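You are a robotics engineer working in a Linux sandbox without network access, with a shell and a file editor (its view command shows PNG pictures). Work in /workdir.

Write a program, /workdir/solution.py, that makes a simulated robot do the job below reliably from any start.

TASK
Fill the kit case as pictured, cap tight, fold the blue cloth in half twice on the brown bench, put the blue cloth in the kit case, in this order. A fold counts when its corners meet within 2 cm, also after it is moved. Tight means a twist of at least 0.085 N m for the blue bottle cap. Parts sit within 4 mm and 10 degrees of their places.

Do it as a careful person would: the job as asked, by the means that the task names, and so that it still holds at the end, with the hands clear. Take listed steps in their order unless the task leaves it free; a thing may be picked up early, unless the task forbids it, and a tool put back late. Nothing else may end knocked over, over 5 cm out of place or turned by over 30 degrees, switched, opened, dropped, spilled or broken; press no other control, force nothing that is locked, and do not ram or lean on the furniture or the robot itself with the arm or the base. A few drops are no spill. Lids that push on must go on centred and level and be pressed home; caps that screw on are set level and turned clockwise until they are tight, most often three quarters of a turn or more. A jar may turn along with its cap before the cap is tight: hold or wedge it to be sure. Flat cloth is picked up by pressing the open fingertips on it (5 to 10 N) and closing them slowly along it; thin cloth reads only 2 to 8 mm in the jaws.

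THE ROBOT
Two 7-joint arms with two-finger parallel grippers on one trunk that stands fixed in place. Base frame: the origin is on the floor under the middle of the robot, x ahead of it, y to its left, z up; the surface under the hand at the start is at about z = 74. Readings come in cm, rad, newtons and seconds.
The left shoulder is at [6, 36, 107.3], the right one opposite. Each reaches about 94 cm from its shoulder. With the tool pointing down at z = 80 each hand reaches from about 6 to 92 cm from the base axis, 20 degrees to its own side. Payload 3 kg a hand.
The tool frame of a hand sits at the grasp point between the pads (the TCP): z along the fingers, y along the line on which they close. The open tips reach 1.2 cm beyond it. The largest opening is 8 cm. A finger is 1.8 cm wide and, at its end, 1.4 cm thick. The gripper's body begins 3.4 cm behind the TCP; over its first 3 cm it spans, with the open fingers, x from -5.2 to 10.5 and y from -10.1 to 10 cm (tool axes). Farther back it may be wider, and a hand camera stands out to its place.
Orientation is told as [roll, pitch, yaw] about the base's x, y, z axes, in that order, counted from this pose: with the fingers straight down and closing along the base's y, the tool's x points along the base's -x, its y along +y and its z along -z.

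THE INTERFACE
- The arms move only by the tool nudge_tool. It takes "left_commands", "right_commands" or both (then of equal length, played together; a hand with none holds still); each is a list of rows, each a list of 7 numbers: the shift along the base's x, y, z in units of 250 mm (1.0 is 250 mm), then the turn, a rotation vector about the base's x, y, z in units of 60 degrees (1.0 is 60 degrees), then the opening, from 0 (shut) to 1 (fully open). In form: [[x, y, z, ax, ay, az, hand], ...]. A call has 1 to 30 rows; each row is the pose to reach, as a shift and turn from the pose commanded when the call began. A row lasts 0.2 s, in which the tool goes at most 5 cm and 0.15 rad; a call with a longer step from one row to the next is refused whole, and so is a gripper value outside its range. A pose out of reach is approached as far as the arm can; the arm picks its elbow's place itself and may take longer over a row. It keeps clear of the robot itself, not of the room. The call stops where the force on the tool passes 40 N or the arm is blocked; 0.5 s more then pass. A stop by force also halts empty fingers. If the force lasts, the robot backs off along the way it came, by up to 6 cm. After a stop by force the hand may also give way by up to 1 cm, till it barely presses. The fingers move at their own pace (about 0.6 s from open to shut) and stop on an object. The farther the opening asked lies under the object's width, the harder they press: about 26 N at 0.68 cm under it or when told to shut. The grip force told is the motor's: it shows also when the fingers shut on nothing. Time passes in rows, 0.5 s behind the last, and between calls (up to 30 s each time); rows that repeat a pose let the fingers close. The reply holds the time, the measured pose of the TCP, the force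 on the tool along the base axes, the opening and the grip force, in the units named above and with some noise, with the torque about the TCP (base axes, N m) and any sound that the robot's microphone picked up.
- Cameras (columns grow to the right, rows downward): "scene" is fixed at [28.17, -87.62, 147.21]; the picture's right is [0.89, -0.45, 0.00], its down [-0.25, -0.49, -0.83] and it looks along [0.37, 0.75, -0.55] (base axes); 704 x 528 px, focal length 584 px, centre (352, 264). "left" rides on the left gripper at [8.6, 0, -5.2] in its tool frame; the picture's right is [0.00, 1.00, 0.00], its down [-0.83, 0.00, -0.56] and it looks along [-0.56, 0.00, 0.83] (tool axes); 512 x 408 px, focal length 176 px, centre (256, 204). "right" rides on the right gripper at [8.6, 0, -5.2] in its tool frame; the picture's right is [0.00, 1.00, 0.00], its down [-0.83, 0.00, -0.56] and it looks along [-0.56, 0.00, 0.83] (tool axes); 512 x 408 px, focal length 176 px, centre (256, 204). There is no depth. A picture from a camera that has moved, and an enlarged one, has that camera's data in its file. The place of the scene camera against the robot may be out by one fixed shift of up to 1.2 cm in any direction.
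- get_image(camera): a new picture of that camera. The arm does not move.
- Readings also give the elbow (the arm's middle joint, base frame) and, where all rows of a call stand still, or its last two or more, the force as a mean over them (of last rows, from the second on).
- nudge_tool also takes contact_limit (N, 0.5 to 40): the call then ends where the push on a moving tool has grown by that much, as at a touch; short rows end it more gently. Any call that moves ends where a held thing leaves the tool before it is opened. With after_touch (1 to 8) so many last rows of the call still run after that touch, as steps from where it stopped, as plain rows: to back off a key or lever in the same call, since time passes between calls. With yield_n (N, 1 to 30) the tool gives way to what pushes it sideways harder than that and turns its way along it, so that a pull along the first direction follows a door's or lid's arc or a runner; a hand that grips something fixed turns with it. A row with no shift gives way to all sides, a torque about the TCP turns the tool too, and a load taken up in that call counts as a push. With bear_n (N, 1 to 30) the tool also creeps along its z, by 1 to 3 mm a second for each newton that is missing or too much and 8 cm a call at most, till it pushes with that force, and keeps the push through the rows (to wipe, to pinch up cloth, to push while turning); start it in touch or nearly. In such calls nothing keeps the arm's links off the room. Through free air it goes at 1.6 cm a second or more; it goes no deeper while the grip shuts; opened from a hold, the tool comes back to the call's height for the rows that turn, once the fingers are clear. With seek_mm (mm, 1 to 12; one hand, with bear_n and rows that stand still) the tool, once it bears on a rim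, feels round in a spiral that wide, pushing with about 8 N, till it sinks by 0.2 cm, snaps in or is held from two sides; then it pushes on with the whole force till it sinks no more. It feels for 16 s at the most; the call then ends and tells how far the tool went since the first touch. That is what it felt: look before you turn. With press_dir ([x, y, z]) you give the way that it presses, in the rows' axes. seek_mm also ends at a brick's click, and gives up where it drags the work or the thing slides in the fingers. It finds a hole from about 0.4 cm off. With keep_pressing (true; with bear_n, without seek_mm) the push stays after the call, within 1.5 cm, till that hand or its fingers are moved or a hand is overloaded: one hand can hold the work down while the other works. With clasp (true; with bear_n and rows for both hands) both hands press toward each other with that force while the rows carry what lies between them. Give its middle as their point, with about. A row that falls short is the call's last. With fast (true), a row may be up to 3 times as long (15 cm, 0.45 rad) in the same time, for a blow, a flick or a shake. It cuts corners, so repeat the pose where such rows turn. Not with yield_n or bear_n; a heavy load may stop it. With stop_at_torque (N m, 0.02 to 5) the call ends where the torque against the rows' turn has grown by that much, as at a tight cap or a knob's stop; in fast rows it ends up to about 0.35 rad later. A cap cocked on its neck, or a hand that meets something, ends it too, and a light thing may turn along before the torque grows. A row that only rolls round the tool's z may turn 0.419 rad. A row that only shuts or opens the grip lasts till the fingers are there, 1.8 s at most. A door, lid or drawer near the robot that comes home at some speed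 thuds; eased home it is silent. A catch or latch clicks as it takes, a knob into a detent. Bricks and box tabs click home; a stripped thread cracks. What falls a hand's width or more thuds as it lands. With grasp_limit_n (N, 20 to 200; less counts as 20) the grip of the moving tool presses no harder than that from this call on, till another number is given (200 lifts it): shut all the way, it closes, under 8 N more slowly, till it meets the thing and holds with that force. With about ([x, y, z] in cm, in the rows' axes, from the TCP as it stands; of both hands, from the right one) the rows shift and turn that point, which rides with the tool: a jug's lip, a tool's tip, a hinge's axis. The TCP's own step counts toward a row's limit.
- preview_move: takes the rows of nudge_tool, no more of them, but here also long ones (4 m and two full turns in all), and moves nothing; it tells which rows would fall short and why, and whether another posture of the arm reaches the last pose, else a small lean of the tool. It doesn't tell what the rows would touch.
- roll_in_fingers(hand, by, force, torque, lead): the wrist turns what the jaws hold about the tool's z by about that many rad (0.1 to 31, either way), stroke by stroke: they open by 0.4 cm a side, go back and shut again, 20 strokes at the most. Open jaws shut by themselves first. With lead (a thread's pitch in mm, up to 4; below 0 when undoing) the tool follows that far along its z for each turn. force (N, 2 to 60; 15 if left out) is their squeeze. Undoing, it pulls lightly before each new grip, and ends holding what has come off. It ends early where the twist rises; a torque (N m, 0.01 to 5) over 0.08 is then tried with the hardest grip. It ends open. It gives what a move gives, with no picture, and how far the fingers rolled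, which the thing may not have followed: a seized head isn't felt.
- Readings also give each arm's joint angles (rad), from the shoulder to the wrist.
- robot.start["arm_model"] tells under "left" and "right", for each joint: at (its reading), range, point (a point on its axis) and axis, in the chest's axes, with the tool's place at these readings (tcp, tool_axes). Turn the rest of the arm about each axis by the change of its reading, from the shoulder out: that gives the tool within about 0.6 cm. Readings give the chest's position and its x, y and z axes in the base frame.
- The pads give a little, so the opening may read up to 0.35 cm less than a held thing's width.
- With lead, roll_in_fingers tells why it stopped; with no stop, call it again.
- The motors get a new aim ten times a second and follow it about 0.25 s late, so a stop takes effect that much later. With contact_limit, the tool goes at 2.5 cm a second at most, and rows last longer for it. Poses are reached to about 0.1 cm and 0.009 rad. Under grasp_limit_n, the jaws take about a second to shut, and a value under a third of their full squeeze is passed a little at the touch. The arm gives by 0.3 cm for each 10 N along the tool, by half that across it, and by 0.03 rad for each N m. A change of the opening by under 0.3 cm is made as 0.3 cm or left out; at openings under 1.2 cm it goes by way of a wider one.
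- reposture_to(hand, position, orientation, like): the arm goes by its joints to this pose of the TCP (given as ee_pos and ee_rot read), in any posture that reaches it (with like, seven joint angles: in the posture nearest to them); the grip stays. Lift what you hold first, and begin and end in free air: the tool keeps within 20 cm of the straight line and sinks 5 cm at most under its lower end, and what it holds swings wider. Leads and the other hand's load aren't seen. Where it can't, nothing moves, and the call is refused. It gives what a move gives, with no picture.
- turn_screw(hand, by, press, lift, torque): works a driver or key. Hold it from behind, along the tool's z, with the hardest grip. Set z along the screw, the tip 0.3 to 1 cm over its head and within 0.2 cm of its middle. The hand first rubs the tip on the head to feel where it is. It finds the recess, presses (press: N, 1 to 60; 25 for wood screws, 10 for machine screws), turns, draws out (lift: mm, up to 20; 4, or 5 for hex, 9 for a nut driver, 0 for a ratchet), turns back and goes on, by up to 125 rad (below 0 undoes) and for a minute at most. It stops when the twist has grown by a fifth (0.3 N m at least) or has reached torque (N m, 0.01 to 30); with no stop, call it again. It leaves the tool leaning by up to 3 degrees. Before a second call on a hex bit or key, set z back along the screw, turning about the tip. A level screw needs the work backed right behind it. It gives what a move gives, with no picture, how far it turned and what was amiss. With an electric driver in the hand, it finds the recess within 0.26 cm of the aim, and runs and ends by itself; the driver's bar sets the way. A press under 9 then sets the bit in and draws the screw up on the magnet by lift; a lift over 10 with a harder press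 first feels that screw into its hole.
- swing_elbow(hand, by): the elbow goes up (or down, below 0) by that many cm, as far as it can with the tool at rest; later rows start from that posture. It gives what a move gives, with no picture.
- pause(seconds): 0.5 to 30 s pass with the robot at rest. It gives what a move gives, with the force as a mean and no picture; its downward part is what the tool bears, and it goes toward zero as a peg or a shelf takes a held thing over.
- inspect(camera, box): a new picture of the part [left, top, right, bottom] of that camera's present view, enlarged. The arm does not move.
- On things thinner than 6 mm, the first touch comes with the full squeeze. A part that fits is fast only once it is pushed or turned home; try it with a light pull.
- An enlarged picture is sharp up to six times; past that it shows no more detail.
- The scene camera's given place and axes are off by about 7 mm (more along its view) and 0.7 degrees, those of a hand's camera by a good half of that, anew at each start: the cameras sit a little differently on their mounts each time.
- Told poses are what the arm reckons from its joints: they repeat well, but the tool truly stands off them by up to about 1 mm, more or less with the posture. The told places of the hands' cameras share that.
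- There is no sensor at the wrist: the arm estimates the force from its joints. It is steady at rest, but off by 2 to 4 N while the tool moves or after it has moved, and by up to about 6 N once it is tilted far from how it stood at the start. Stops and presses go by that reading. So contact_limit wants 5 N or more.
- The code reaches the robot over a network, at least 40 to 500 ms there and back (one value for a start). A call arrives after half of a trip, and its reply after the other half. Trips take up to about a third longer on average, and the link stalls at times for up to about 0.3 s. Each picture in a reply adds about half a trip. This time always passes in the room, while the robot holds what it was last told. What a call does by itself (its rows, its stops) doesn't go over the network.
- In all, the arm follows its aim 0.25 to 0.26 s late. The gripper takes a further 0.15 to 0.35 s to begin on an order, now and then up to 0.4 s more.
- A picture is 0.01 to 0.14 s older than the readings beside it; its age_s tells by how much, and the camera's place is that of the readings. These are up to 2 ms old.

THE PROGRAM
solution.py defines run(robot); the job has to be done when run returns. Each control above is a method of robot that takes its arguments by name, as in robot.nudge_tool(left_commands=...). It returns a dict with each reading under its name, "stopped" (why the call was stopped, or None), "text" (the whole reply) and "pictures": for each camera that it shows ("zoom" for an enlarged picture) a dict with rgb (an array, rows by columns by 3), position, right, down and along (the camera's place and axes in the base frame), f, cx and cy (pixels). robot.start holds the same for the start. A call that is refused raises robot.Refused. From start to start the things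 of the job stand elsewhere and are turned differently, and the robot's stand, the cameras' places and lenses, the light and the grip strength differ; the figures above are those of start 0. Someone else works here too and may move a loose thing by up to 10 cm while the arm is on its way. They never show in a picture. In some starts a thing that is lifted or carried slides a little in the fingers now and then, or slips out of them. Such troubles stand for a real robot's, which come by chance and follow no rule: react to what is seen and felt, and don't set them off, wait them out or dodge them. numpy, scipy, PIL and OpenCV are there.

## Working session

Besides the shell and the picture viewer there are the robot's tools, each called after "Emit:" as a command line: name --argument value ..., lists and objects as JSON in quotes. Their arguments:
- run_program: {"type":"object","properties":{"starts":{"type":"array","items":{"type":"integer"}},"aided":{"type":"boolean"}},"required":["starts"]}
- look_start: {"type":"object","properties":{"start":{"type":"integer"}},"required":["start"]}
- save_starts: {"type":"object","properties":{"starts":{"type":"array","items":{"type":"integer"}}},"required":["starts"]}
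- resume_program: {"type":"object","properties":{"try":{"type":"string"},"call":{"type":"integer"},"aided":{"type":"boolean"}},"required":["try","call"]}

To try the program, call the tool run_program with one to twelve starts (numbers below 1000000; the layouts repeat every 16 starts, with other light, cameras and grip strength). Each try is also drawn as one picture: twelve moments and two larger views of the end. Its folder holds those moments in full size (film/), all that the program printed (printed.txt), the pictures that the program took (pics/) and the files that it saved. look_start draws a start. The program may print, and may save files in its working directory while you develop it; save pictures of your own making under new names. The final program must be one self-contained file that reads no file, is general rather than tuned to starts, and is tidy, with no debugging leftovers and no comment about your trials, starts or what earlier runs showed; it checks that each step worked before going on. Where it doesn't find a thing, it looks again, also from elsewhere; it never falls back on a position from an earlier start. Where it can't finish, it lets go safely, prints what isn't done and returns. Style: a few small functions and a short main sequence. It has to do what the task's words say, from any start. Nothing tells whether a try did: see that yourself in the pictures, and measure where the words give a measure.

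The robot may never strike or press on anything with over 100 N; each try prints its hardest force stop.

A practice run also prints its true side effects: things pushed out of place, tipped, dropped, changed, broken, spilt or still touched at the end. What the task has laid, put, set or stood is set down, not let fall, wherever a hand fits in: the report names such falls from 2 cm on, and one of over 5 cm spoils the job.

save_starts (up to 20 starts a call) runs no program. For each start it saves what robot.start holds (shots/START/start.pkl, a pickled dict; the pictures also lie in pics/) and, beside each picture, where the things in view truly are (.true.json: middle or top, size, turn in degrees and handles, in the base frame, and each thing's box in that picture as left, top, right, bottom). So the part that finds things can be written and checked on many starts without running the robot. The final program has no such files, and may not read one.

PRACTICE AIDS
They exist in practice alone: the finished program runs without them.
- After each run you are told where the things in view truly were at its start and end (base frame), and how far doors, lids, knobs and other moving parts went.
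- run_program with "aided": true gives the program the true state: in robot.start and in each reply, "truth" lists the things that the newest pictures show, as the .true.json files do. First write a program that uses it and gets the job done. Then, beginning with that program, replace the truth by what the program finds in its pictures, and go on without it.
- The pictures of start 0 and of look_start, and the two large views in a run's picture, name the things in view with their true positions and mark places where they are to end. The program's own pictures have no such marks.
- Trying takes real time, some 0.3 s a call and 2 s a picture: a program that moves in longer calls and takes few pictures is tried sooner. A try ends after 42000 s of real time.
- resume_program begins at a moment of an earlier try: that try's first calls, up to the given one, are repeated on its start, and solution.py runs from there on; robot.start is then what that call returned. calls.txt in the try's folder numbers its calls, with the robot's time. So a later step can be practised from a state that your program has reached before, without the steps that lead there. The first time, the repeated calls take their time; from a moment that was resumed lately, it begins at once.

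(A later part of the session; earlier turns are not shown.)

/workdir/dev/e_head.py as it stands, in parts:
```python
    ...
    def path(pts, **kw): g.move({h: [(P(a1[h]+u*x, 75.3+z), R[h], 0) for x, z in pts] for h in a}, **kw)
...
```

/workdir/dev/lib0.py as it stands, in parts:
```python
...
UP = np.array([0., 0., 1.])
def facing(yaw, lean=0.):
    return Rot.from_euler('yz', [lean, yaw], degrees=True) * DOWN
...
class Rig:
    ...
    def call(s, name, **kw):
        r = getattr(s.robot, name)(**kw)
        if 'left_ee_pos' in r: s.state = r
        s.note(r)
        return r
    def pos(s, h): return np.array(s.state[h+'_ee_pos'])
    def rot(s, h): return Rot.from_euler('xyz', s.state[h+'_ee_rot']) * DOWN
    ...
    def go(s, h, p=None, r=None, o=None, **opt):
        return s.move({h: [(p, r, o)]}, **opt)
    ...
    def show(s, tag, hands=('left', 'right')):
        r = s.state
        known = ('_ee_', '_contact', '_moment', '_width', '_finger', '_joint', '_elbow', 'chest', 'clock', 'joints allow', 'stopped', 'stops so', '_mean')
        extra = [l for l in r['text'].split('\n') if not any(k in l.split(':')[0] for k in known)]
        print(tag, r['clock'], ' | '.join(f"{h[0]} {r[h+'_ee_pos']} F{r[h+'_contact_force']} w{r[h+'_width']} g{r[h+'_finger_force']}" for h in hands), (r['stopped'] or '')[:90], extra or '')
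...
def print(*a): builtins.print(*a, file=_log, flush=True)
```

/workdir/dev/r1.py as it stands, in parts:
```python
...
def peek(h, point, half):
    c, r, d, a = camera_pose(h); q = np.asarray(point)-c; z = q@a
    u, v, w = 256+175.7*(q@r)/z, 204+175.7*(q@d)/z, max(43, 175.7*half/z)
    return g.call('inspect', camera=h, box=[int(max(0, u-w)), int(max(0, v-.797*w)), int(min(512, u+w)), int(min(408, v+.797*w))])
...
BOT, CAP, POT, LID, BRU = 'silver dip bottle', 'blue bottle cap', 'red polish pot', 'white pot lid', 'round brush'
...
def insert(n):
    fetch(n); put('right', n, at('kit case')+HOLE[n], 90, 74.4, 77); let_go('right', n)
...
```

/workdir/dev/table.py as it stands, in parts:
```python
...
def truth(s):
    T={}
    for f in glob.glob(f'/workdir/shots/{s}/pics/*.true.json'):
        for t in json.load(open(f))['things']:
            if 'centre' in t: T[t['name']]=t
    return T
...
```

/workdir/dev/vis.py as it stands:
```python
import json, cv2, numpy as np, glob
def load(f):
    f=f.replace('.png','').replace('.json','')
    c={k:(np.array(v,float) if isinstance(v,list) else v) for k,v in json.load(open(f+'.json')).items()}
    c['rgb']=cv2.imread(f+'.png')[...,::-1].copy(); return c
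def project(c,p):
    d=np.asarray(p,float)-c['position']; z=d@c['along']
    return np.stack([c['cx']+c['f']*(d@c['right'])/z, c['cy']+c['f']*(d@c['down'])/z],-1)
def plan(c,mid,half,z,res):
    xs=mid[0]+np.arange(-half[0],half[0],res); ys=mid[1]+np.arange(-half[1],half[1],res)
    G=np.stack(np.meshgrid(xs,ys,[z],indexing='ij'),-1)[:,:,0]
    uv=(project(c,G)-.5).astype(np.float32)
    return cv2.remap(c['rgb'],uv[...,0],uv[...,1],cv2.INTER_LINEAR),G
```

```bash
cd /workdir; cat runs/029_start2/log.txt | grep -v STOP | cut -c1-420; echo; for s in 18 34; do grep -v STOP runs/029_start$s/log.txt | sed 's/stopped in row//; s/the force on the tool changed.*/touch/' | cut -c1-200; echo; done
```

```text
pick left silver dip bottle [42.5 35.9] 0 room 3.0
   lift bottle [-0.05  0.01  0.04] tilt 0 w 3.36
   over bottle [ 0.01 -0.01 -0.02] tilt 0 w 3.36
  touch 19.6 l [31.99, 18.45, 78.42] F[0.6, 1.1, 0.8] w3.36 g38.9 stopped in row 6 (left hand): the force on the tool changed by as much as was asked; the c 
    silver dip bottle [32.0, 18.5, 77.6] yaw 15.0 tilt 0 [74.0, 81.2] {}
pick right silver dip bottle [32.  18.5] 45 room 3.0
   lift bottle [ 0.04  0.03 -0.05] tilt 0 w 3.33
   over bottle [ 0.06  0.04 -0.01] tilt 0 w 3.33
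  touch 46.8 r [54.37, -25.51, 78.77] F[-2.2, -0.1, 0.9] w3.33 g39.5 stopped in row 19 (right hand): the force on the tool changed by as much as was asked; the 
    silver dip bottle [54.4, -25.5, 78.0] yaw 61.0 tilt 0 [74.4, 81.6] {}
pick right blue bottle cap [45.2 17.8] 15 room -0.8
   lift cap [-0.04  0.05 -0.06] tilt 0 w 2.4
   over cap [-0.01  0.01 -0.02] tilt 0 w 2.4
  touch 68.5 r [54.34, -25.5, 82.1] F[0.1, 1.1, -0.6] w2.4 g39.1 stopped in row 11 (right hand): the force on the tool changed by as much as was asked; the 
    silver dip bottle [54.4, -25.5, 78.0] yaw 61.0 tilt 0 [74.4, 81.6] {}
    blue bottle cap [54.3, -25.5, 81.5] yaw -138.0 tilt 0 [80.7, 82.3] {}
roll 87.9 r [54.33, -25.5, 82.06] F[0.4, 0.8, -1.3] w3.84 g0.1  ['fingers rolled: 3.997', 'strokes: 3']
    silver dip bottle [54.3, -25.4, 78.0] yaw -132.0 tilt 0 [74.4, 81.6] {}
    blue bottle cap [54.3, -25.4, 81.5] yaw -5.0 tilt 0 [80.7, 82.3] {}
roll 107.7 r [54.32, -25.47, 82.08] F[-1.4, 0.5, 0.5] w3.84 g0.0  ['fingers rolled: 3.997', 'strokes: 3']
    silver dip bottle [54.3, -25.5, 78.0] yaw 31.0 tilt 0 [74.4, 81.6] {}
    blue bottle cap [54.3, -25.5, 81.4] yaw 125.0 tilt 0 [80.6, 82.2] {}
roll 127.8 r [54.22, -25.54, 82.04] F[1.3, -0.7, -1.5] w3.81 g0.0  ['fingers rolled: 3.997', 'strokes: 3']
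    silver dip bottle [54.2, -25.6, 78.0] yaw 180.0 tilt 0 [74.4, 81.6] {}
    blue bottle cap [54.2, -25.6, 81.4] yaw -105.0 tilt 0 [80.6, 82.2] {}
    blue bottle cap [54.2, -25.6, 81.4] yaw -105.0 tilt 0 [80.6, 82.2] {}
pick right red polish pot [39.1 20.5] 75 room 3.0
   lift pot [-0.01  0.02 -0.02] tilt 0 w 3.81
   over pot [0.03 0.03 0.27] tilt 0 w 3.78
  touch 154.0 r [54.32, -32.52, 78.76] F[-0.7, -0.3, 0.0] w3.78 g37.5 stopped in row 18 (right hand): the force on the tool changed by as much as was asked; the 
    red polish pot [54.2, -32.5, 76.5] yaw -90.0 tilt 0 [74.4, 78.7] {}
pick left white pot lid [51.2 25.2] 30 room 3.0
   lift lid [ 0.04  0.01 -0.04] tilt 0 w 3.96
   over lid [ 0.03  0.02 -0.11] tilt 0 w 3.96
  touch 175.4 l [31.94, 18.32, 75.34] F[0.5, 1.0, 1.2] w3.96 g39.0 stopped in row 6 (left hand): the force on the tool changed by as much as was asked; the c 
    white pot lid [31.9, 18.3, 74.5] yaw 156.0 tilt 0 [74.0, 75.0] {}
pick right white pot lid [31.9 18.3] 75 room 3.0
   lift lid [-0.04 -0.02 -0.03] tilt 0 w 3.96
   over lid [-0.03  0.02 -0.01] tilt 0 w 3.96
  touch 201.1 r [54.26, -32.5, 79.56] F[-0.4, 0.9, 0.4] w3.96 g38.3 stopped in row 9 (right hand): the force on the tool changed by as much as was asked; the  
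    red polish pot [54.2, -32.4, 76.5] yaw -90.0 tilt 0 [74.4, 78.7] {}
    white pot lid [54.2, -32.4, 78.7] yaw 171.0 tilt 0 [78.1, 79.2] {}
press 204.7 r [54.44, -32.45, 79.4] F[-5.8, 0.6, 29.2] w3.96 g39.2  ['heard: snap']
clock: 204.7
left_ee_pos: [37.92, 46.05, 99.98]
left_ee_rot: [0.0, 0.0, 0.001]
left_contact_force: [-0.3, -0.1, -1.8]
left_mean force: [-0.29, -0.01, -1.78]
left_moment: [0.04, 0.04, -0.1]
left_width: 7.74
left_finger_force: 0.0
left_joint angles: [-0.361, -0.579, 0.061, 2.826, 0.044, 0.897, -0.337]
left_elbow: [-3.61, 31.79, 138.2]
right_ee_pos: [54.44, -32.45, 79.4]
right_ee_rot: [-0.003, 0.0, 1.569]
right_contact_force: [-5.8, 0.6, 29.2]
right_mean force: [-6.62, 0.57, 26.67]
right_moment: [-0.02, 0.21, 0.09]
right_width: 3.96
right_finger_force: 39.2
right_joint angles: [0.084, 0.379, -0.01, 2.428, 0.012, 0.332, -1.506]
right_elbow: [25.3, -34.49, 133.6]
right joints allow a turn about the tool's z of: [4.363, -2.967]
chest position: [-0.06, 0.03, 107.3]
chest axes: [[1.0, 0.0, 0.0006], [0.0, 1.0, -0.0003], [-0.0006, 0.0003, 1.0]]
heard: snap
SHORT 1.4 []
    white pot lid [54.5, -32.5, 78.5] yaw 171.0 tilt 0 [78.0, 79.0] {}
pick left round brush [58.3 29.7] 0 room 3.0
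   lift brush [-0.08  0.05 -0.09] tilt 0 w 1.2
   over brush [-0.14 -0.05 -0.05] tilt 0 w 1.2
  touch 226.2 l [32.03, 18.43, 80.46] F[-0.3, 2.5, -0.3] w1.2 g39.0 stopped in row 6 (left hand): the force on the tool changed by as much as was asked; the c 
    round brush [32.1, 18.4, 78.7] yaw 75.0 tilt 1 [74.0, 83.4] {}
SHORT 1.3 []
pick right round brush [32.1 18.4] 75 room 3.0
SHORT 1.4 []
   lift brush [-0.01 -0.06 -0.55] tilt 2 w 1.23
SHORT 1.3 []
SHORT 1.4 []
   over brush [-0.04  0.   -0.56] tilt 1 w 1.23
  touch 249.9 r [54.05, -38.96, 82.82] F[0.3, 0.6, -1.2] w1.23 g39.3 stopped in row 3 (right hand): the force on the tool changed by as much as was asked; the  
    round brush [54.5, -39.1, 79.1] yaw 105.0 tilt 1 [74.4, 83.8] {}
    silver dip bottle [54.3, -25.6, 78.0] yaw 180.0 tilt 0 [74.4, 81.6] {}
    blue bottle cap [54.3, -25.6, 81.4] yaw -105.0 tilt 0 [80.6, 82.2] {}
    red polish pot [54.5, -32.5, 76.5] yaw -90.0 tilt 0 [74.4, 78.7] {}
    white pot lid [54.5, -32.5, 78.5] yaw 171.0 tilt 0 [78.0, 79.0] {}
    round brush [54.4, -39.0, 79.1] yaw 105.0 tilt 1 [74.4, 83.8] {}

pick left silver dip bottle [42.5 35.9] 0 room 3.0
   lift bottle [-0.06  0.   -0.02] tilt 0 w 3.41
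   over bottle [-0.    0.06  0.06] tilt 0 w 3.41
  touch 21.3 l [32.01, 18.36, 78.41] F[-0.2, 0.5, 0.0] w3.41 g24.9  6 (left hand): touch
    silver dip bottle [32.0, 18.4, 77.6] yaw 15.0 tilt 0 [74.0, 81.2] {}
pick right silver dip bottle [32.  18.4] 45 room 3.0
   lift bottle [0.11 0.03 0.04] tilt 0 w 3.36
   over bottle [0.14 0.02 0.06] tilt 0 w 3.36
  touch 48.5 r [54.44, -25.57, 78.81] F[-0.8, 1.5, 0.4] w3.36 g24.9  19 (right hand): touch
    silver dip bottle [54.4, -25.7, 78.0] yaw 61.0 tilt 0 [74.4, 81.6] {}
pick right blue bottle cap [45.2 17.8] 15 room -0.8
   lift cap [-0.1   0.03 -0.04] tilt 0 w 2.42
   over cap [-0.07 -0.01  0.01] tilt 0 w 2.42
  touch 68.6 r [54.45, -25.58, 82.99] F[-0.9, 0.0, 1.2] w2.42 g24.9  7 (right hand): touch
    silver dip bottle [54.4, -25.7, 78.0] yaw 61.0 tilt 0 [74.4, 81.6] {}
    blue bottle cap [54.4, -25.5, 82.4] yaw -138.0 tilt 0 [81.6, 83.2] {}
turn 70.6 r [54.49, -25.57, 83.0] F[-0.6, 0.5, 0.4] w2.42 g25.8  4 (right hand): the torque grew by the amount asked; the commanded pose is  ['head pan, tilt: [-0.047, 0.904]']
[-0.31, 0.01, 0.01]
    silver dip bottle [54.4, -25.7, 78.0] yaw 61.0 tilt 0 [74.4, 81.6] {}
    blue bottle cap [54.5, -25.5, 82.4] yaw -166.0 tilt 0 [81.6, 83.2] {}
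turn 73.4 r [54.56, -25.52, 83.02] F[1.3, 0.0, 4.3] w2.42 g25.2  ['head pan, tilt: [-0.047, 0.904]']
[-0.23, 0.1, -0.15]
    silver dip bottle [54.3, -25.8, 78.0] yaw 61.0 tilt 1 [74.4, 81.7] {}
    blue bottle cap [54.7, -25.5, 82.4] yaw 134.0 tilt 0 [81.6, 83.2] {}
turn 76.0 r [54.6, -25.46, 83.0] F[-0.5, 0.6, -0.6] w2.42 g24.8  6 (right hand): the torque grew by the amount asked; the commanded pose is  ['head pan, tilt: [-0.047, 0.904]']
[-0.3, -0.06, -0.1]
    silver dip bottle [54.4, -25.7, 78.0] yaw 60.0 tilt 0 [74.4, 81.6] {}
    blue bottle cap [54.7, -25.5, 82.4] yaw 95.0 tilt 0 [81.6, 83.2] {}
turn 77.5 r [54.76, -25.49, 82.99] F[1.4, 0.3, 0.4] w2.42 g24.6  3 (right hand): the torque grew by the amount asked; the commanded pose is  ['head pan, tilt: [-0.047, 0.904]']
[-0.41, 0.18, 0.03]
    silver dip bottle [54.4, -25.7, 78.0] yaw 60.0 tilt 0 [74.4, 81.6] {}
    blue bottle cap [54.8, -25.6, 82.4] yaw 85.0 tilt 0 [81.6, 83.2] {}
turn 79.3 r [54.8, -25.56, 83.0] F[0.8, 0.4, -0.2] w2.42 g24.7  5 (right hand): the torque grew by the amount asked; the commanded pose is  ['head pan, tilt: [-0.047, 0.904]']
[-0.33, 0.27, -0.09]
    silver dip bottle [54.4, -25.7, 78.0] yaw 60.0 tilt 0 [74.4, 81.6] {}
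    blue bottle cap [54.8, -25.7, 82.4] yaw 60.0 tilt 0 [81.6, 83.2] {}
    blue bottle cap [59.9, -27.5, 74.8] yaw -37.0 tilt 180 [74.0, 75.6] {}
pick right red polish pot [39.1 20.5] 75 room 3.0
   lift pot [ 0.11  0.04 -0.01] tilt 0 w 3.84
   over pot [ 0.07 -0.02  0.01] tilt 0 w 3.84
  touch 107.7 r [54.34, -32.59, 78.43] F[0.5, 0.5, 0.6] w3.84 g25.1  19 (right hand): touch
    red polish pot [54.4, -32.6, 76.5] yaw -91.0 tilt 0 [74.4, 78.7] {}
pick left white pot lid [51.2 25.2] 30 room 3.0
   lift lid [ 0.09  0.01 -0.1 ] tilt 0 w 3.98
   over lid [0.   0.01 0.05] tilt 0 w 3.98
  touch 126.3 l [32.05, 18.47, 75.37] F[-0.3, 0.9, -0.7] w3.96 g24.8  6 (left hand): touch
    white pot lid [31.9, 18.5, 74.5] yaw 156.0 tilt 0 [74.0, 75.0] {}
pick right white pot lid [31.9 18.5] 75 room 3.0
   lift lid [ 0.02 -0.01 -0.06] tilt 0 w 3.98
   over lid [ 0.01  0.02 -0.02] tilt 0 w 3.98
  touch 151.8 r [54.34, -32.57, 79.52] F[-0.5, 0.6, 0.9] w3.98 g25.0  10 (right hand): touch
    red polish pot [54.3, -32.6, 76.5] yaw -91.0 tilt 0 [74.4, 78.7] {}
    white pot lid [54.4, -32.6, 78.7] yaw 171.0 tilt 0 [78.2, 79.2] {}
    white pot lid [54.3, -32.6, 78.7] yaw 171.0 tilt 0 [78.2, 79.2] {}
  touch 159.9 r [54.35, -32.65, 80.38] F[-0.6, -0.2, -0.1] w1.46 g0.1  7 (right hand): touch
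press 163.1 r [54.5, -32.64, 80.2] F[-7.9, -2.1, 29.6] w1.46 g0.2  ['head pan, tilt: [-0.047, 0.904]', 'heard: snap']
SHORT 1.4 ['head pan, tilt: [-0.047, 0.904]']
    white pot lid [54.5, -32.6, 78.5] yaw 171.0 tilt 0 [78.0, 79.0] {}
pick left round brush [58.3 29.7] 0 room 3.0
   lift brush [-0.11  0.03  0.08] tilt 1 w 1.2
   over brush [-0.16 -0.06  0.03] tilt 0 w 1.2
  touch 181.1 l [31.93, 18.39, 80.57] F[-1.1, -0.1, -1.6] w1.2 g25.1  6 (left hand): touch
    round brush [31.9, 18.4, 78.7] yaw 74.0 tilt 0 [74.0, 83.4] {}
SHORT 1.4 ['head pan, tilt: [-0.047, 0.904]']
pick right round brush [31.9 18.4] 75 room 3.0
SHORT 1.4 ['head pan, tilt: [-0.047, 0.904]']
   lift brush [-0.03 -0.   -0.48] tilt 2 w 1.25
SHORT 1.3 ['head pan, tilt: [-0.047, 0.904]']
SHORT 1.3 ['head pan, tilt: [-0.047, 0.904]']
   over brush [-0.05 -0.04 -0.52] tilt 2 w 1.25
  touch 205.6 r [54.26, -39.04, 82.77] F[-0.8, 1.0, 0.1] w1.25 g24.6  2 (right hand): touch
    round brush [54.5, -39.1, 79.1] yaw 73.0 tilt 1 [74.4, 83.8] {}
    silver dip bottle [54.4, -25.7, 78.0] yaw 60.0 tilt 0 [74.4, 81.6] {}
    blue bottle cap [59.9, -27.5, 74.8] yaw -37.0 tilt 180 [74.0, 75.6] {}
    red polish pot [54.5, -32.6, 76.5] yaw -91.0 tilt 0 [74.4, 78.7] {}
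    white pot lid [54.5, -32.6, 78.5] yaw 171.0 tilt 0 [78.0, 79.0] {}
    round brush [54.5, -39.1, 79.1] yaw 73.0 tilt 0 [74.4, 83.8] {}

pick left silver dip bottle [42.5 35.9] 0 room 3.0
   lift bottle [-0.02 -0.01 -0.  ] tilt 0 w 3.4
   over bottle [0.01 0.02 0.01] tilt 0 w 3.4
  touch 20.7 l [32.0, 18.36, 78.38] F[-0.4, -0.3, 2.3] w3.4 g23.9  6 (left hand): touch
    silver dip bottle [32.0, 18.3, 77.6] yaw 15.0 tilt 0 [74.0, 81.2] {}
pick right silver dip bottle [32.  18.3] 45 room 3.0
   lift bottle [-0.07  0.12  0.04] tilt 0 w 3.36
   over bottle [-0.06  0.01  0.  ] tilt 0 w 3.36
  touch 51.3 r [54.43, -25.53, 78.82] F[-1.3, -2.2, 2.0] w3.36 g24.1  19 (right hand): touch
    silver dip bottle [54.4, -25.5, 78.0] yaw 60.0 tilt 0 [74.4, 81.6] {}
pick right blue bottle cap [45.2 17.8] 15 room -0.8
   lift cap [ 0.01  0.08 -0.06] tilt 0 w 2.42
   over cap [-0.04  0.04 -0.  ] tilt 0 w 2.42
  touch 75.8 r [54.36, -25.56, 82.13] F[0.9, -1.1, 0.5] w2.42 g23.9  11 (right hand): touch
    silver dip bottle [54.3, -25.5, 78.0] yaw 60.0 tilt 0 [74.4, 81.6] {}
    blue bottle cap [54.4, -25.5, 81.5] yaw -138.0 tilt 0 [80.7, 82.3] {}
turn 79.1 r [54.51, -25.47, 81.97] F[-3.6, -1.9, 18.6] w2.4 g24.0  ['head pan, tilt: [-0.028, 0.956]']
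[0.3, 0.37, 0.08]
    silver dip bottle [54.5, -25.4, 78.0] yaw 56.0 tilt 0 [74.4, 81.6] {}
    blue bottle cap [54.5, -25.4, 81.5] yaw 162.0 tilt 0 [80.6, 82.3] {}
turn 82.4 r [54.5, -25.47, 81.91] F[-1.7, -1.3, 20.0] w2.4 g23.6  ['head pan, tilt: [-0.028, 0.956]']
[0.23, 0.11, -0.02]
    silver dip bottle [54.5, -25.4, 78.0] yaw 55.0 tilt 0 [74.4, 81.6] {}
    blue bottle cap [54.5, -25.4, 81.4] yaw 102.0 tilt 0 [80.6, 82.2] {}
turn 86.2 r [54.56, -25.43, 81.87] F[-1.6, -0.7, 20.5] w2.4 g23.9  ['head pan, tilt: [-0.028, 0.956]']
[0.24, 0.22, -0.05]
    silver dip bottle [54.6, -25.4, 78.0] yaw 55.0 tilt 0 [74.4, 81.6] {}
    blue bottle cap [54.6, -25.4, 81.3] yaw 41.0 tilt 0 [80.5, 82.2] {}
turn 90.7 r [54.59, -25.46, 81.82] F[-1.3, 0.7, 19.7] w2.4 g23.6  ['head pan, tilt: [-0.028, 0.956]']
[0.35, 0.02, -0.04]
    silver dip bottle [54.6, -25.4, 78.0] yaw 55.0 tilt 0 [74.4, 81.6] {}
    blue bottle cap [54.6, -25.4, 81.3] yaw -18.0 tilt 0 [80.5, 82.1] {}
turn 92.5 r [54.47, -25.37, 81.81] F[-3.3, -0.6, 19.4] w2.4 g24.3  ['right hand out of reach, approached as far as the arm can: row 1 (row 1: joint 7 at its end (1 is at the shoulder); short by 0.0 cm
[0.28, -0.2, 0.0]
    silver dip bottle [54.4, -25.4, 78.0] yaw 57.0 tilt 0 [74.4, 81.6] {}
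    blue bottle cap [54.4, -25.4, 81.3] yaw -24.0 tilt 0 [80.5, 82.1] {}
SHORT 0.8 ['head pan, tilt: [-0.028, 0.956]']
    blue bottle cap [54.4, -25.4, 81.3] yaw -26.0 tilt 0 [80.5, 82.1] {}
SHORT 0.9 ['head pan, tilt: [-0.028, 0.956]']
SHORT 0.9 ['head pan, tilt: [-0.028, 0.956]']
pick right red polish pot [39.1 20.5] 75 room 3.0
SHORT 0.8 ['head pan, tilt: [-0.028, 0.956]']
SHORT 0.8 ['head pan, tilt: [-0.028, 0.956]']
   lift pot [-0.18  0.02 -0.74] tilt 0 w 3.86
SHORT 0.9 ['head pan, tilt: [-0.028, 0.956]']
SHORT 0.8 ['head pan, tilt: [-0.028, 0.956]']
   over pot [-0.13  0.02 -0.84] tilt 0 w 3.86
  touch 124.5 r [54.22, -32.64, 78.26] F[0.7, -0.2, 1.7] w3.86 g23.9  17 (right hand): touch
    red polish pot [54.2, -32.5, 76.5] yaw -90.0 tilt 0 [74.4, 78.7] {}
pick left white pot lid [51.2 25.2] 30 room 3.0
   lift lid [ 0.13 -0.03  0.09] tilt 0 w 3.98
   over lid [ 0.08 -0.01  0.06] tilt 0 w 3.98
  touch 146.7 l [32.01, 18.4, 75.5] F[0.0, -1.6, -0.6] w3.98 g24.0  6 (left hand): touch
    white pot lid [31.9, 18.4, 74.5] yaw 156.0 tilt 0 [74.0, 75.0] {}
pick right white pot lid [31.9 18.4] 75 room 3.0
   lift lid [-0.06 -0.01 -0.09] tilt 0 w 3.98
   over lid [-0.08  0.04 -0.17] tilt 0 w 3.98
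  touch 175.3 r [54.26, -32.69, 79.46] F[0.1, -1.0, 2.1] w3.98 g24.2  10 (right hand): touch
    red polish pot [54.2, -32.6, 76.5] yaw -89.0 tilt 0 [74.4, 78.7] {}
    white pot lid [54.3, -32.6, 78.7] yaw 171.0 tilt 0 [78.1, 79.2] {}
    white pot lid [54.2, -32.6, 78.7] yaw 171.0 tilt 0 [78.2, 79.2] {}
  touch 184.3 r [54.19, -32.6, 80.43] F[-0.9, 0.2, 1.3] w1.54 g0.0  7 (right hand): touch
press 187.6 r [54.23, -32.58, 80.24] F[-7.5, 1.9, 29.5] w1.54 g0.1  ['head pan, tilt: [-0.028, 0.956]', 'heard: snap']
SHORT 1.1 ['head pan, tilt: [-0.028, 0.956]']
    white pot lid [54.3, -32.6, 78.5] yaw 171.0 tilt 0 [78.0, 79.0] {}
pick left round brush [58.3 29.7] 0 room 3.0
   lift brush [-0.02  0.03 -0.07] tilt 0 w 1.2
   over brush [ 0.04 -0.05 -0.07] tilt 0 w 1.2
  touch 207.3 l [32.06, 18.4, 80.42] F[-1.0, -0.4, -0.1] w1.2 g23.9  6 (left hand): touch
    round brush [32.0, 18.4, 78.7] yaw 74.0 tilt 0 [74.0, 83.4] {}
SHORT 1.2 ['head pan, tilt: [-0.028, 0.956]']
pick right round brush [32.  18.4] 75 room 3.0
SHORT 1.2 ['head pan, tilt: [-0.028, 0.956]']
   lift brush [-0.01  0.05 -0.55] tilt 1 w 1.24
SHORT 1.1 ['head pan, tilt: [-0.028, 0.956]']
SHORT 1.2 ['head pan, tilt: [-0.028, 0.956]']
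   over brush [-0.02 -0.   -0.58] tilt 1 w 1.24
  touch 233.1 r [54.31, -38.93, 82.76] F[-0.4, -1.7, 1.9] w1.24 g23.9  3 (right hand): touch
    round brush [54.5, -39.0, 79.1] yaw 75.0 tilt 0 [74.4, 83.8] {}
    silver dip bottle [54.4, -25.5, 78.0] yaw 55.0 tilt 0 [74.4, 81.6] {}
    blue bottle cap [54.4, -25.5, 81.3] yaw -26.0 tilt 0 [80.5, 82.1] {}
    red polish pot [54.3, -32.6, 76.5] yaw -89.0 tilt 0 [74.4, 78.7] {}
    white pot lid [54.3, -32.6, 78.5] yaw 171.0 tilt 0 [78.0, 79.0] {}
    round brush [54.5, -39.0, 79.1] yaw 75.0 tilt 0 [74.4, 83.8] {}
```

```bash
cd /workdir; sed -n 28,40p runs/029_start34/calls.txt; cd dev; cat > e14.py <<'E'
def run(robot):
    global g
    g = Rig(robot); h = 'right'
    def rel():
        peek(h, g.pos(h)-2*UP, 6); return g.truth[BOT]['yaw'], (g.truth[CAP]['yaw']-g.truth[BOT]['yaw']) % 360
    for s in range(4):
        for k in range(6):
            r = g.go(h, None, Rot.from_euler('z', -30, degrees=True)*g.aim[h][1], turn=.1, bear_n=20, hold=2, keep_pressing=True)
            print(s, k, r[h+'_ee_pos'], r[h+'_contact_force'], r[h+'_moment'], r.get('heard'), rel())
        g.go(h, o=3.6); g.go(h, None, Rot.from_euler('z', 179, degrees=True)*g.aim[h][1], turn=.4); g.go(h, o=0)
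        print(g.state[h+'_ee_pos'], g.state[h+'_moment'], rel())
E
cat lib0.py f1.py f6.py r1.py e14.py > ../solution.py
```

```text
28 63.9 s nudge_tool
29 66.2 s nudge_tool
30 66.6 s inspect
31 70.6 s nudge_tool
32 72.1 s nudge_tool
33 72.5 s inspect
34 75.8 s nudge_tool
35 76.2 s inspect
36 79.1 s nudge_tool
37 79.5 s inspect
38 82.4 s nudge_tool
39 82.8 s inspect
40 86.2 s nudge_tool
```

Emit:
resume_program --try "029_start34" --call 34 --aided true

```text
start 34: the program ran to its end; ended at 176 s after 64 calls; force stops 0; side effects: kit bottle is still touched; kit cap is still touched; picture: runs/030_start34/film.png
truly, at the start (base frame, cm): silver dip bottle middle [42.5, 35.9, 77.6], turned 15.0 degrees; red polish pot middle [39.1, 20.5, 76.1], turned -105.0 degrees; round brush middle [58.3, 29.7, 79.2], turned 72.0 degrees; blue bottle cap middle [45.2, 17.8, 74.8], turned 147.0 degrees; white pot lid middle [51.2, 25.2, 74.5], turned -174.0 degrees; blue cloth middle [47.2, -3.1, 74.0], its own corners [[30.1, 11.1, 74.1], [33.0, -19.0, 74.1], [63.3, -16.7, 74.1], [60.4, 13.4, 74.1]], 100% lying open; brown bench top [59.0, -2.0, 74.0], turned -90.0 degrees; kit case top [41.0, -32.0, 74.4], turned -90.0 degrees; brush block middle [58.3, 29.7, 75.2], turned -108.0 degrees; kit case middle [44.0, -32.0, 75.5], turned -90.0 degrees; care kit leaflet middle [77.0, 8.0, 87.3], turned -101.0 degrees
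truly, at the end (base frame, cm): silver dip bottle middle [54.6, -25.5, 78.0], turned -32.0 degrees; red polish pot middle [39.1, 20.5, 76.1], turned -105.0 degrees; round brush middle [58.3, 29.7, 79.2], turned 72.0 degrees; blue bottle cap middle [54.6, -25.5, 81.4], turned 65.0 degrees; white pot lid middle [51.2, 25.2, 74.5], turned -174.0 degrees; blue cloth middle [47.2, -3.1, 74.0], its own corners [[30.1, 11.1, 74.1], [33.0, -19.0, 74.1], [63.3, -16.7, 74.1], [60.4, 13.4, 74.1]], 100% lying open; brown bench top [59.0, -2.0, 74.0], turned -90.0 degrees; kit case top [41.0, -32.0, 74.4], turned -90.0 degrees; kit case middle [44.0, -32.0, 75.5], turned -90.0 degrees; brush block middle [58.3, 29.7, 75.2], turned -108.0 degrees; care kit leaflet middle [77.0, 8.0, 87.3], turned -101.0 degrees
```

```bash
cd /workdir; cut -c1-150 runs/030_start34/log.txt
```

```text
0 0 [54.47, -25.49, 82.0] [-5.0, -0.2, 17.7] [0.22, 0.08, -0.04] None (58.0, 134.0)
0 1 [54.49, -25.45, 81.97] [-1.2, -3.6, 19.5] [0.21, 0.2, -0.17] None (57.0, 105.0)
0 2 [54.5, -25.43, 81.94] [-3.2, -0.1, 21.9] [0.17, 0.11, -0.04] None (56.0, 76.0)
0 3 [54.55, -25.42, 81.92] [-2.3, 0.7, 19.0] [-0.04, 0.18, 0.01] None (55.0, 47.0)
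0 4 [54.57, -25.41, 81.75] [-2.8, -0.5, 17.4] [0.32, 0.01, 0.01] None (55.0, 16.0)
0 5 [54.59, -25.41, 81.72] [-3.3, 0.2, 19.1] [0.26, -0.01, 0.03] None (55.0, 346.0)
SHORT 0.9 ['head pan, tilt: [-0.028, 0.956]']
SHORT 0.8 ['head pan, tilt: [-0.028, 0.956]']
[54.42, -25.47, 81.2] [0.41, 0.19, 0.08] (60.0, 344.0)
1 0 [54.52, -25.48, 81.18] [-2.6, -1.0, 18.5] [0.27, 0.03, -0.15] None (52.0, 322.0)
1 1 [54.52, -25.45, 81.16] [-1.6, -2.1, 20.6] [0.25, 0.11, -0.03] None (36.0, 308.0)
1 2 [54.51, -25.4, 81.12] [-1.3, -0.8, 18.4] [0.37, 0.03, -0.08] None (28.0, 286.0)
1 3 [54.53, -25.39, 81.11] [-3.3, 0.8, 20.7] [0.44, 0.07, 0.06] None (1.0, 283.0)
1 4 [54.56, -25.36, 81.12] [-2.5, -0.4, 22.9] [0.13, 0.28, 0.0] None (-29.0, 283.0)
1 5 [54.58, -25.37, 81.11] [-3.3, -0.7, 20.1] [0.15, 0.08, -0.13] None (-55.0, 279.0)
SHORT 0.9 ['head pan, tilt: [-0.028, 0.956]']
SHORT 0.9 ['head pan, tilt: [-0.028, 0.956]']
SHORT 0.9 ['head pan, tilt: [-0.028, 0.956]']
[54.37, -25.56, 80.26] [0.18, 0.07, -0.01] (-40.0, 279.0)
2 0 [54.58, -25.45, 80.02] [-3.8, -2.3, 21.3] [0.4, 0.09, 0.19] None (-68.0, 279.0)
2 1 [54.52, -25.39, 79.99] [-1.9, -3.7, 19.5] [0.32, 0.11, 0.12] None (-98.0, 279.0)
2 2 [54.52, -25.38, 79.92] [-2.2, 0.9, 18.5] [0.22, -0.08, 0.04] None (-128.0, 280.0)
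2 3 [54.58, -25.34, 79.81] [-2.9, 1.2, 21.0] [0.35, 0.04, 0.1] None (-158.0, 280.0)
2 4 [54.61, -25.4, 79.71] [-0.3, -1.4, 21.2] [0.33, -0.02, 0.15] None (172.0, 280.0)
2 5 [54.61, -25.42, 79.64] [-1.2, 0.1, 20.6] [0.07, 0.08, 0.16] None (142.0, 280.0)
SHORT 0.9 ['head pan, tilt: [-0.028, 0.956]']
SHORT 0.9 ['head pan, tilt: [-0.028, 0.956]']
SHORT 0.9 ['head pan, tilt: [-0.028, 0.956]']
[54.34, -25.54, 78.82] [0.23, 0.03, 0.0] (147.0, 279.0)
3 0 [54.61, -25.42, 78.75] [-0.5, -1.2, 20.5] [0.41, 0.15, 0.05] None (117.0, 279.0)
3 1 [54.6, -25.41, 78.67] [-3.9, -1.4, 19.3] [0.48, 0.08, -0.15] None (87.0, 280.0)
3 2 [54.59, -25.39, 78.68] [-2.9, -1.4, 20.9] [0.38, 0.41, -0.07] None (58.0, 279.0)
3 3 [54.6, -25.39, 78.67] [-2.1, -0.7, 21.0] [0.12, -0.04, -0.07] None (28.0, 279.0)
3 4 [54.62, -25.46, 78.68] [-1.8, -0.5, 22.8] [-0.03, -0.13, 0.05] None (-2.0, 279.0)
3 5 [54.6, -25.59, 78.68] [0.9, -4.3, 18.0] [-0.08, 0.33, 0.08] None (-32.0, 278.0)
[54.57, -25.52, 78.82] [0.76, 0.44, 0.04] (-32.0, 97.0)
```

```bash
cd /workdir/dev; cat > e14.py <<'E'
def run(robot):
    global g
    g = Rig(robot); h = 'right'; p0 = g.pos(h)
    def rel():
        peek(h, g.pos(h)-2*UP, 6); return g.truth[BOT]['yaw'], (g.truth[CAP]['yaw']-g.truth[BOT]['yaw']) % 360, g.truth[CAP]['centre'][2]
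    def twist():
        m = [g.call('pause', seconds=.5)[h+'_moment'][2] for k in range(10)]
        return 'M %.3f sd %.3f F %s' % (np.mean(m), np.std(m), g.state[h+'_mean force'])
    print(twist())
    for s in range(4):
        for k in range(3):
            r = g.go(h, None, Rot.from_euler('z', -59, degrees=True)*g.aim[h][1], turn=.1, bear_n=25, hold=2, keep_pressing=True)
            print(s, k, r[h+'_ee_pos'], twist(), r.get('heard'), rel())
        g.go(h, g.aim[h][0]+1.*UP); g.go(h, o=3.6); g.aim[h] = (g.pos(h), g.rot(h)); print(g.pos(h), twist())
        g.go(h, p0-.12*(s+1)*UP, facing(90), turn=.14); g.go(h, o=0)
        print(g.state[h+'_ee_pos'], twist(), rel())
E
cat lib0.py f1.py f6.py r1.py e14.py > ../solution.py
```

```text
(no output)
```

Emit:
resume_program --try "029_start34" --call 34 --aided true

```text
start 34: the program ran to its end; ended at 464 s after 254 calls; force stops 1, the hardest at 40 N; side effects: kit cap is still touched; picture: runs/031_start34/film.png
truly, at the start (base frame, cm): silver dip bottle middle [42.5, 35.9, 77.6], turned 15.0 degrees; red polish pot middle [39.1, 20.5, 76.1], turned -105.0 degrees; round brush middle [58.3, 29.7, 79.2], turned 72.0 degrees; blue bottle cap middle [45.2, 17.8, 74.8], turned 147.0 degrees; white pot lid middle [51.2, 25.2, 74.5], turned -174.0 degrees; blue cloth middle [47.2, -3.1, 74.0], its own corners [[30.1, 11.1, 74.1], [33.0, -19.0, 74.1], [63.3, -16.7, 74.1], [60.4, 13.4, 74.1]], 100% lying open; brown bench top [59.0, -2.0, 74.0], turned -90.0 degrees; kit case top [41.0, -32.0, 74.4], turned -90.0 degrees; brush block middle [58.3, 29.7, 75.2], turned -108.0 degrees; kit case middle [44.0, -32.0, 75.5], turned -90.0 degrees; care kit leaflet middle [77.0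, 8.0, 87.3], turned -101.0 degrees
truly, at the end (base frame, cm): silver dip bottle middle [54.4, -25.6, 78.0], turned -105.0 degrees; red polish pot middle [39.1, 20.5, 76.1], turned -105.0 degrees; round brush middle [58.3, 29.7, 79.2], turned 72.0 degrees; blue bottle cap middle [54.4, -25.6, 81.1], turned -123.0 degrees; white pot lid middle [51.2, 25.2, 74.5], turned -174.0 degrees; blue cloth middle [47.2, -3.1, 74.0], its own corners [[30.1, 11.1, 74.1], [33.0, -19.0, 74.1], [63.3, -16.7, 74.1], [60.4, 13.4, 74.1]], 100% lying open; brown bench top [59.0, -2.0, 74.0], turned -90.0 degrees; kit case top [41.0, -32.1, 74.4], turned -90.0 degrees; kit case middle [44.0, -32.0, 75.5], turned -90.0 degrees; brush block middle [58.3, 29.7, 75.2], turned -108.0 degrees; care kit leaflet middle [77.0, 8.0, 87.3], turned -101.0 degrees
```

```bash
cd /workdir; cut -c1-150 runs/031_start34/log.txt
```

```text
M 0.021 sd 0.007 F [1.12, -0.82, 0.21]
0 0 [54.49, -25.46, 81.72] M 0.059 sd 0.008 F [-2.3, -0.8, 24.2] None (58.0, 104.0, 81.4)
0 1 [54.6, -25.46, 81.67] M -0.055 sd 0.010 F [-2.07, -3.59, 25.87] None (58.0, 45.0, 81.4)
0 2 [54.61, -25.46, 81.62] M -0.063 sd 0.006 F [-0.31, -2.34, 25.13] None (58.0, 346.0, 81.3)
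SHORT 1.0 ['head pan, tilt: [-0.028, 0.956]']
SHORT 1.2 ['head pan, tilt: [-0.028, 0.956]']
[ 54.3  -25.51  81.51] M -0.057 sd 0.006 F [0.4, -2.44, -0.26]
[54.34, -25.56, 81.98] M -0.007 sd 0.006 F [-0.94, -0.99, -0.48] (58.0, 346.0, 81.4)
1 0 [54.53, -25.51, 81.58] M 0.024 sd 0.009 F [-1.62, -1.66, 23.39] None (58.0, 286.0, 81.3)
STOP 205.2 stopped in row 13 (right hand): FORCE at 40 N (the readings are from after the stop); the commanded pose is no
1 1 [54.75, -25.48, 81.54] M 0.108 sd 0.010 F [-2.29, -0.14, 0.79] None (57.0, 228.0, 81.3)
1 2 [54.73, -25.47, 81.47] M -0.060 sd 0.011 F [-6.23, -1.48, 23.83] None (56.0, 170.0, 81.2)
SHORT 1.0 ['head pan, tilt: [-0.028, 0.956]']
SHORT 1.0 ['head pan, tilt: [-0.028, 0.956]']
[ 54.67 -25.57  81.48] M -0.011 sd 0.007 F [0.3, -0.74, 0.87]
[54.4, -25.53, 81.93] M -0.036 sd 0.011 F [-0.55, -1.54, -1.01] (56.0, 170.0, 81.3)
2 0 [54.66, -25.57, 81.68] M -0.023 sd 0.005 F [-0.61, -1.46, 25.33] None (55.0, 111.0, 81.1)
2 1 [54.71, -25.5, 81.61] M 0.025 sd 0.008 F [0.34, -1.35, 24.87] None (55.0, 52.0, 81.1)
2 2 [54.63, -25.46, 81.53] M 0.045 sd 0.007 F [-1.5, -0.27, 24.59] None (54.0, 354.0, 81.0)
SHORT 1.0 ['head pan, tilt: [-0.028, 0.956]']
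SHORT 1.1 ['head pan, tilt: [-0.028, 0.956]']
[ 54.33 -25.5   81.45] M -0.050 sd 0.006 F [0.01, -0.44, 2.57]
[54.37, -25.58, 81.77] M -0.163 sd 0.005 F [-0.35, 0.25, -0.56] (52.0, 355.0, 81.1)
3 0 [54.58, -25.46, 81.26] M 0.091 sd 0.013 F [-3.19, -1.07, 25.22] None (14.0, 341.0, 81.0)
3 1 [54.58, -25.41, 81.3] M -0.012 sd 0.009 F [-3.1, -0.75, 24.59] None (-45.0, 341.0, 81.0)
3 2 [54.65, -25.46, 81.31] M -0.105 sd 0.008 F [-2.99, -0.18, 25.71] None (-104.0, 342.0, 81.0)
SHORT 1.0 ['head pan, tilt: [-0.028, 0.956]']
SHORT 1.2 ['head pan, tilt: [-0.028, 0.956]']
[ 54.32 -25.63  81.22] M -0.099 sd 0.007 F [1.03, 0.4, 1.39]
[54.41, -25.53, 81.58] M -0.054 sd 0.007 F [-0.81, -1.29, 0.38] (-105.0, 342.0, 81.1)
```

```bash
cd /workdir/dev; tail -15 ../runs/031_start34/calls.txt | head -5; cat > e14.py <<'E'
def run(robot):
    global g
    g = Rig(robot); h = 'right'; p0 = g.pos(h)
    def rel():
        peek(h, g.pos(h)-2*UP, 6); return g.truth[BOT]['yaw'], (g.truth[CAP]['yaw']-g.truth[BOT]['yaw']) % 360, g.truth[CAP]['centre'][2]
    def series(tag, **kw):
        out = []
        for T in (.04, .06, .08, .1, .12, .15, .2, .25, .3, .4):
            r = g.call('nudge_tool', right_commands=[[0, 0, 0, 0, 0, -k/60, 0] for k in (0, 0, 2, 4, 6)], stop_at_torque=T, **kw)
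            out.append('%.2f:%s' % (T, (r['stopped'] or '-'*20)[15:17]))
        print(tag, *out, g.state[h+'_contact_force'], rel())
    for F in (10, 20, 28):
        g.call('nudge_tool', right_commands=[[0]*7]*8, bear_n=F, keep_pressing=True)
        series(F, bear_n=F, keep_pressing=True)
    series('plain')
    r = g.call('roll_in_fingers', hand=h, by=.6, force=25, torque=.1, lead=3); g.show('roll', [h]); print(rel())
    g.aim[h] = (g.pos(h), g.rot(h)); g.opening[h] = 4
    g.go(h, p0+5*UP, facing(90)); g.go(h, o=0); series('air'); series('air')
E
cat lib0.py f1.py f6.py r1.py e14.py > ../solution.py
```

```text
274 440.5 s pause
275 441.9 s pause
276 447.5 s nudge_tool
277 448.9 s nudge_tool
278 450.3 s pause
```

Emit:
resume_program --try "031_start34" --call 277 --aided true

```text
start 34: the program ran to its end; ended at 588 s after 73 calls; force stops 1, the hardest at 40 N; side effects: none; picture: runs/032_start34/film.png
truly, at the start (base frame, cm): silver dip bottle middle [42.5, 35.9, 77.6], turned 15.0 degrees; red polish pot middle [39.1, 20.5, 76.1], turned -105.0 degrees; round brush middle [58.3, 29.7, 79.2], turned 72.0 degrees; blue bottle cap middle [45.2, 17.8, 74.8], turned 147.0 degrees; white pot lid middle [51.2, 25.2, 74.5], turned -174.0 degrees; blue cloth middle [47.2, -3.1, 74.0], its own corners [[30.1, 11.1, 74.1], [33.0, -19.0, 74.1], [63.3, -16.7, 74.1], [60.4, 13.4, 74.1]], 100% lying open; brown bench top [59.0, -2.0, 74.0], turned -90.0 degrees; kit case top [41.0, -32.0, 74.4], turned -90.0 degrees; brush block middle [58.3, 29.7, 75.2], turned -108.0 degrees; kit case middle [44.0, -32.0, 75.5], turned -90.0 degrees; care kit leaflet middle [77.0, 8.0, 87.3], turned -101.0 degrees
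truly, at the end (base frame, cm): silver dip bottle middle [55.3, -25.0, 78.0], turned 100.0 degrees; red polish pot middle [39.1, 20.5, 76.1], turned -105.0 degrees; round brush middle [58.3, 29.7, 79.2], turned 72.0 degrees; blue bottle cap middle [55.3, -25.0, 81.0], turned 82.0 degrees; white pot lid middle [51.2, 25.2, 74.5], turned -174.0 degrees; blue cloth middle [47.2, -3.1, 74.0], its own corners [[30.1, 11.1, 74.1], [33.0, -19.0, 74.1], [63.3, -16.7, 74.1], [60.4, 13.4, 74.1]], 100% lying open; brown bench top [59.0, -2.0, 74.0], turned -90.0 degrees; kit case top [41.7, -31.4, 74.4], turned -91.0 degrees; kit case middle [44.7, -31.4, 75.5], turned -91.0 degrees; brush block middle [58.3, 29.7, 75.2], turned -108.0 degrees; care kit leaflet middle [77.0, 8.0, 87.3], turned -101.0 degrees
```

```bash
cd /workdir; cut -c1-350 runs/032_start34/log.txt
```

```text
10 0.04:4  0.06:-- 0.08:4  0.10:5  0.12:4  0.15:4  0.20:-- 0.25:-- 0.30:-- 0.40:-- [-4.0, -3.2, 9.5] (-140.0, 342.0, 81.0)
20 0.04:4  0.06:4  0.08:4  0.10:5  0.12:4  0.15:5  0.20:5  0.25:-- 0.30:-- 0.40:-- [-6.6, -4.4, 21.1] (-160.0, 342.0, 81.1)
28 0.04:4  0.06:4  0.08:4  0.10:4  0.12:4  0.15:5  0.20:5  0.25:5  0.30:5  0.40:-- [-10.3, -4.1, 27.0] (-177.0, 341.0, 81.1)
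plain 0.04:4  0.06:4  0.08:-- 0.10:5  0.12:-- 0.15:-- 0.20:-- 0.25:-- 0.30:-- 0.40:-- [-1.6, -4.4, 4.8] (135.0, 341.0, 81.1)
roll 539.9 r [55.45, -25.43, 81.54] F[-1.3, -1.5, -0.4] w3.82 g0.0  ['head pan, tilt: [-0.028, 0.956]', 'fingers rolled: 0.593', 'strokes: 1']
(100.0, 342.0, 81.0)
air 0.04:-- 0.06:5  0.08:-- 0.10:-- 0.12:-- 0.15:-- 0.20:-- 0.25:-- 0.30:-- 0.40:-- [-0.9, -1.4, 0.5] (100.0, 342.0, 81.0)
air 0.04:-- 0.06:5  0.08:-- 0.10:-- 0.12:-- 0.15:-- 0.20:-- 0.25:-- 0.30:-- 0.40:-- [-0.9, -1.3, -1.2] (100.0, 342.0, 81.0)
```

```bash
cd /workdir; cat > dev/col.py <<'E'
import sys; sys.path.insert(0,'/workdir/dev')
from vis import *; from table import truth
import os
rows={}
dirs=[(s,f'/workdir/shots/{s}/pics') for s in range(16)]
seen=set(range(16))
for d in sorted(glob.glob('/workdir/runs/*')):
    s=int(d.split('start')[-1])
    if s not in seen and os.path.exists(d+'/pics/000_left.png'): seen.add(s); dirs.append((s,d+'/pics'))
def samp(c,p,k=1):
    u,v=project(c,p).astype(int)
    if not(2<u<510 and 2<v<250): return None
    return np.median(c['rgb'][v-k:v+k+1,u-k:u+k+1].reshape(-1,3),0)+1.
ims=[]
for s,d in dirs:
    T=truth(s%16); case=np.array(T['kit case']['centre'])
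    for cam in('left','right'):
        c=load(glob.glob(d+f'/*{cam}.png')[0])
        if cam=='left': ims.append(cv2.resize(c['rgb'],(200,160),interpolation=cv2.INTER_AREA))
        B=[samp(c,case+(x,y,-1.5)) for x in range(-15,20,4) for y in (-20,-15,50,55,60,65,70)]; B=[b for b in B if b is not None]
        if len(B)<8: continue
        b=np.median(B,0); rows.setdefault('bench',[]).append([np.log(b[0]/b[1]),np.log(b[2]/b[1]),b[1]])
        pts={n.split()[-1]:np.r_[T[n]['centre'][:2],T[n]['foot_top_z'][1]] for n in ('white pot lid','red polish pot','blue bottle cap') if n in T and cam=='left'}
        pts.update(cloth=T['blue cloth']['centre'],floor=case+(-3,0,-1),foam=case+(8.5,-4.5,1.5))
        for n,p in pts.items():
            v=samp(c,p)
            if v is not None:
                l=np.log(v/b); rows.setdefault(n,[]).append([l[0]-l[1],l[2]-l[1],l[1]])
        l=np.log((np.median(c['rgb'][385:400,150:360].reshape(-1,3),0)+1)/b); rows.setdefault('hand',[]).append([l[0]-l[1],l[2]-l[1],l[1]])
for n,v in rows.items(): print(n,len(v),np.percentile(v,[2,50,98],axis=0).T.round(2).tolist())
ims=ims[:40]; ims+=[ims[0]*0]*(40-len(ims))
cv2.imwrite('/workdir/tmp/a.png',np.vstack([np.hstack(ims[i:i+8]) for i in range(0,40,8)])[...,::-1])
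E
python3 dev/col.py
```

```text
bench 61 [[0.18, 0.24, 0.3], [-0.36, -0.28, -0.21], [64.9, 84.0, 110.6]]
lid 34 [[-0.24, -0.22, -0.19], [0.19, 0.22, 0.26], [0.78, 0.87, 0.98]]
pot 26 [[-0.1, -0.07, -0.04], [0.14, 0.2, 0.22], [0.41, 0.63, 0.71]]
cap 35 [[-0.56, -0.48, -0.37], [0.53, 0.64, 0.71], [-0.38, -0.2, 0.11]]
cloth 54 [[-0.68, -0.59, 0.01], [-0.01, 0.59, 0.66], [0.02, 0.14, 0.35]]
hand 61 [[-0.26, -0.23, -0.19], [0.19, 0.24, 0.27], [0.34, 0.5, 0.68]]
floor 18 [[-0.69, -0.21, -0.19], [0.18, 0.2, 0.65], [-0.35, 0.78, 0.86]]
foam 25 [[-0.29, -0.24, -0.22], [0.29, 0.32, 0.35], [-0.61, -0.34, -0.2]]
```

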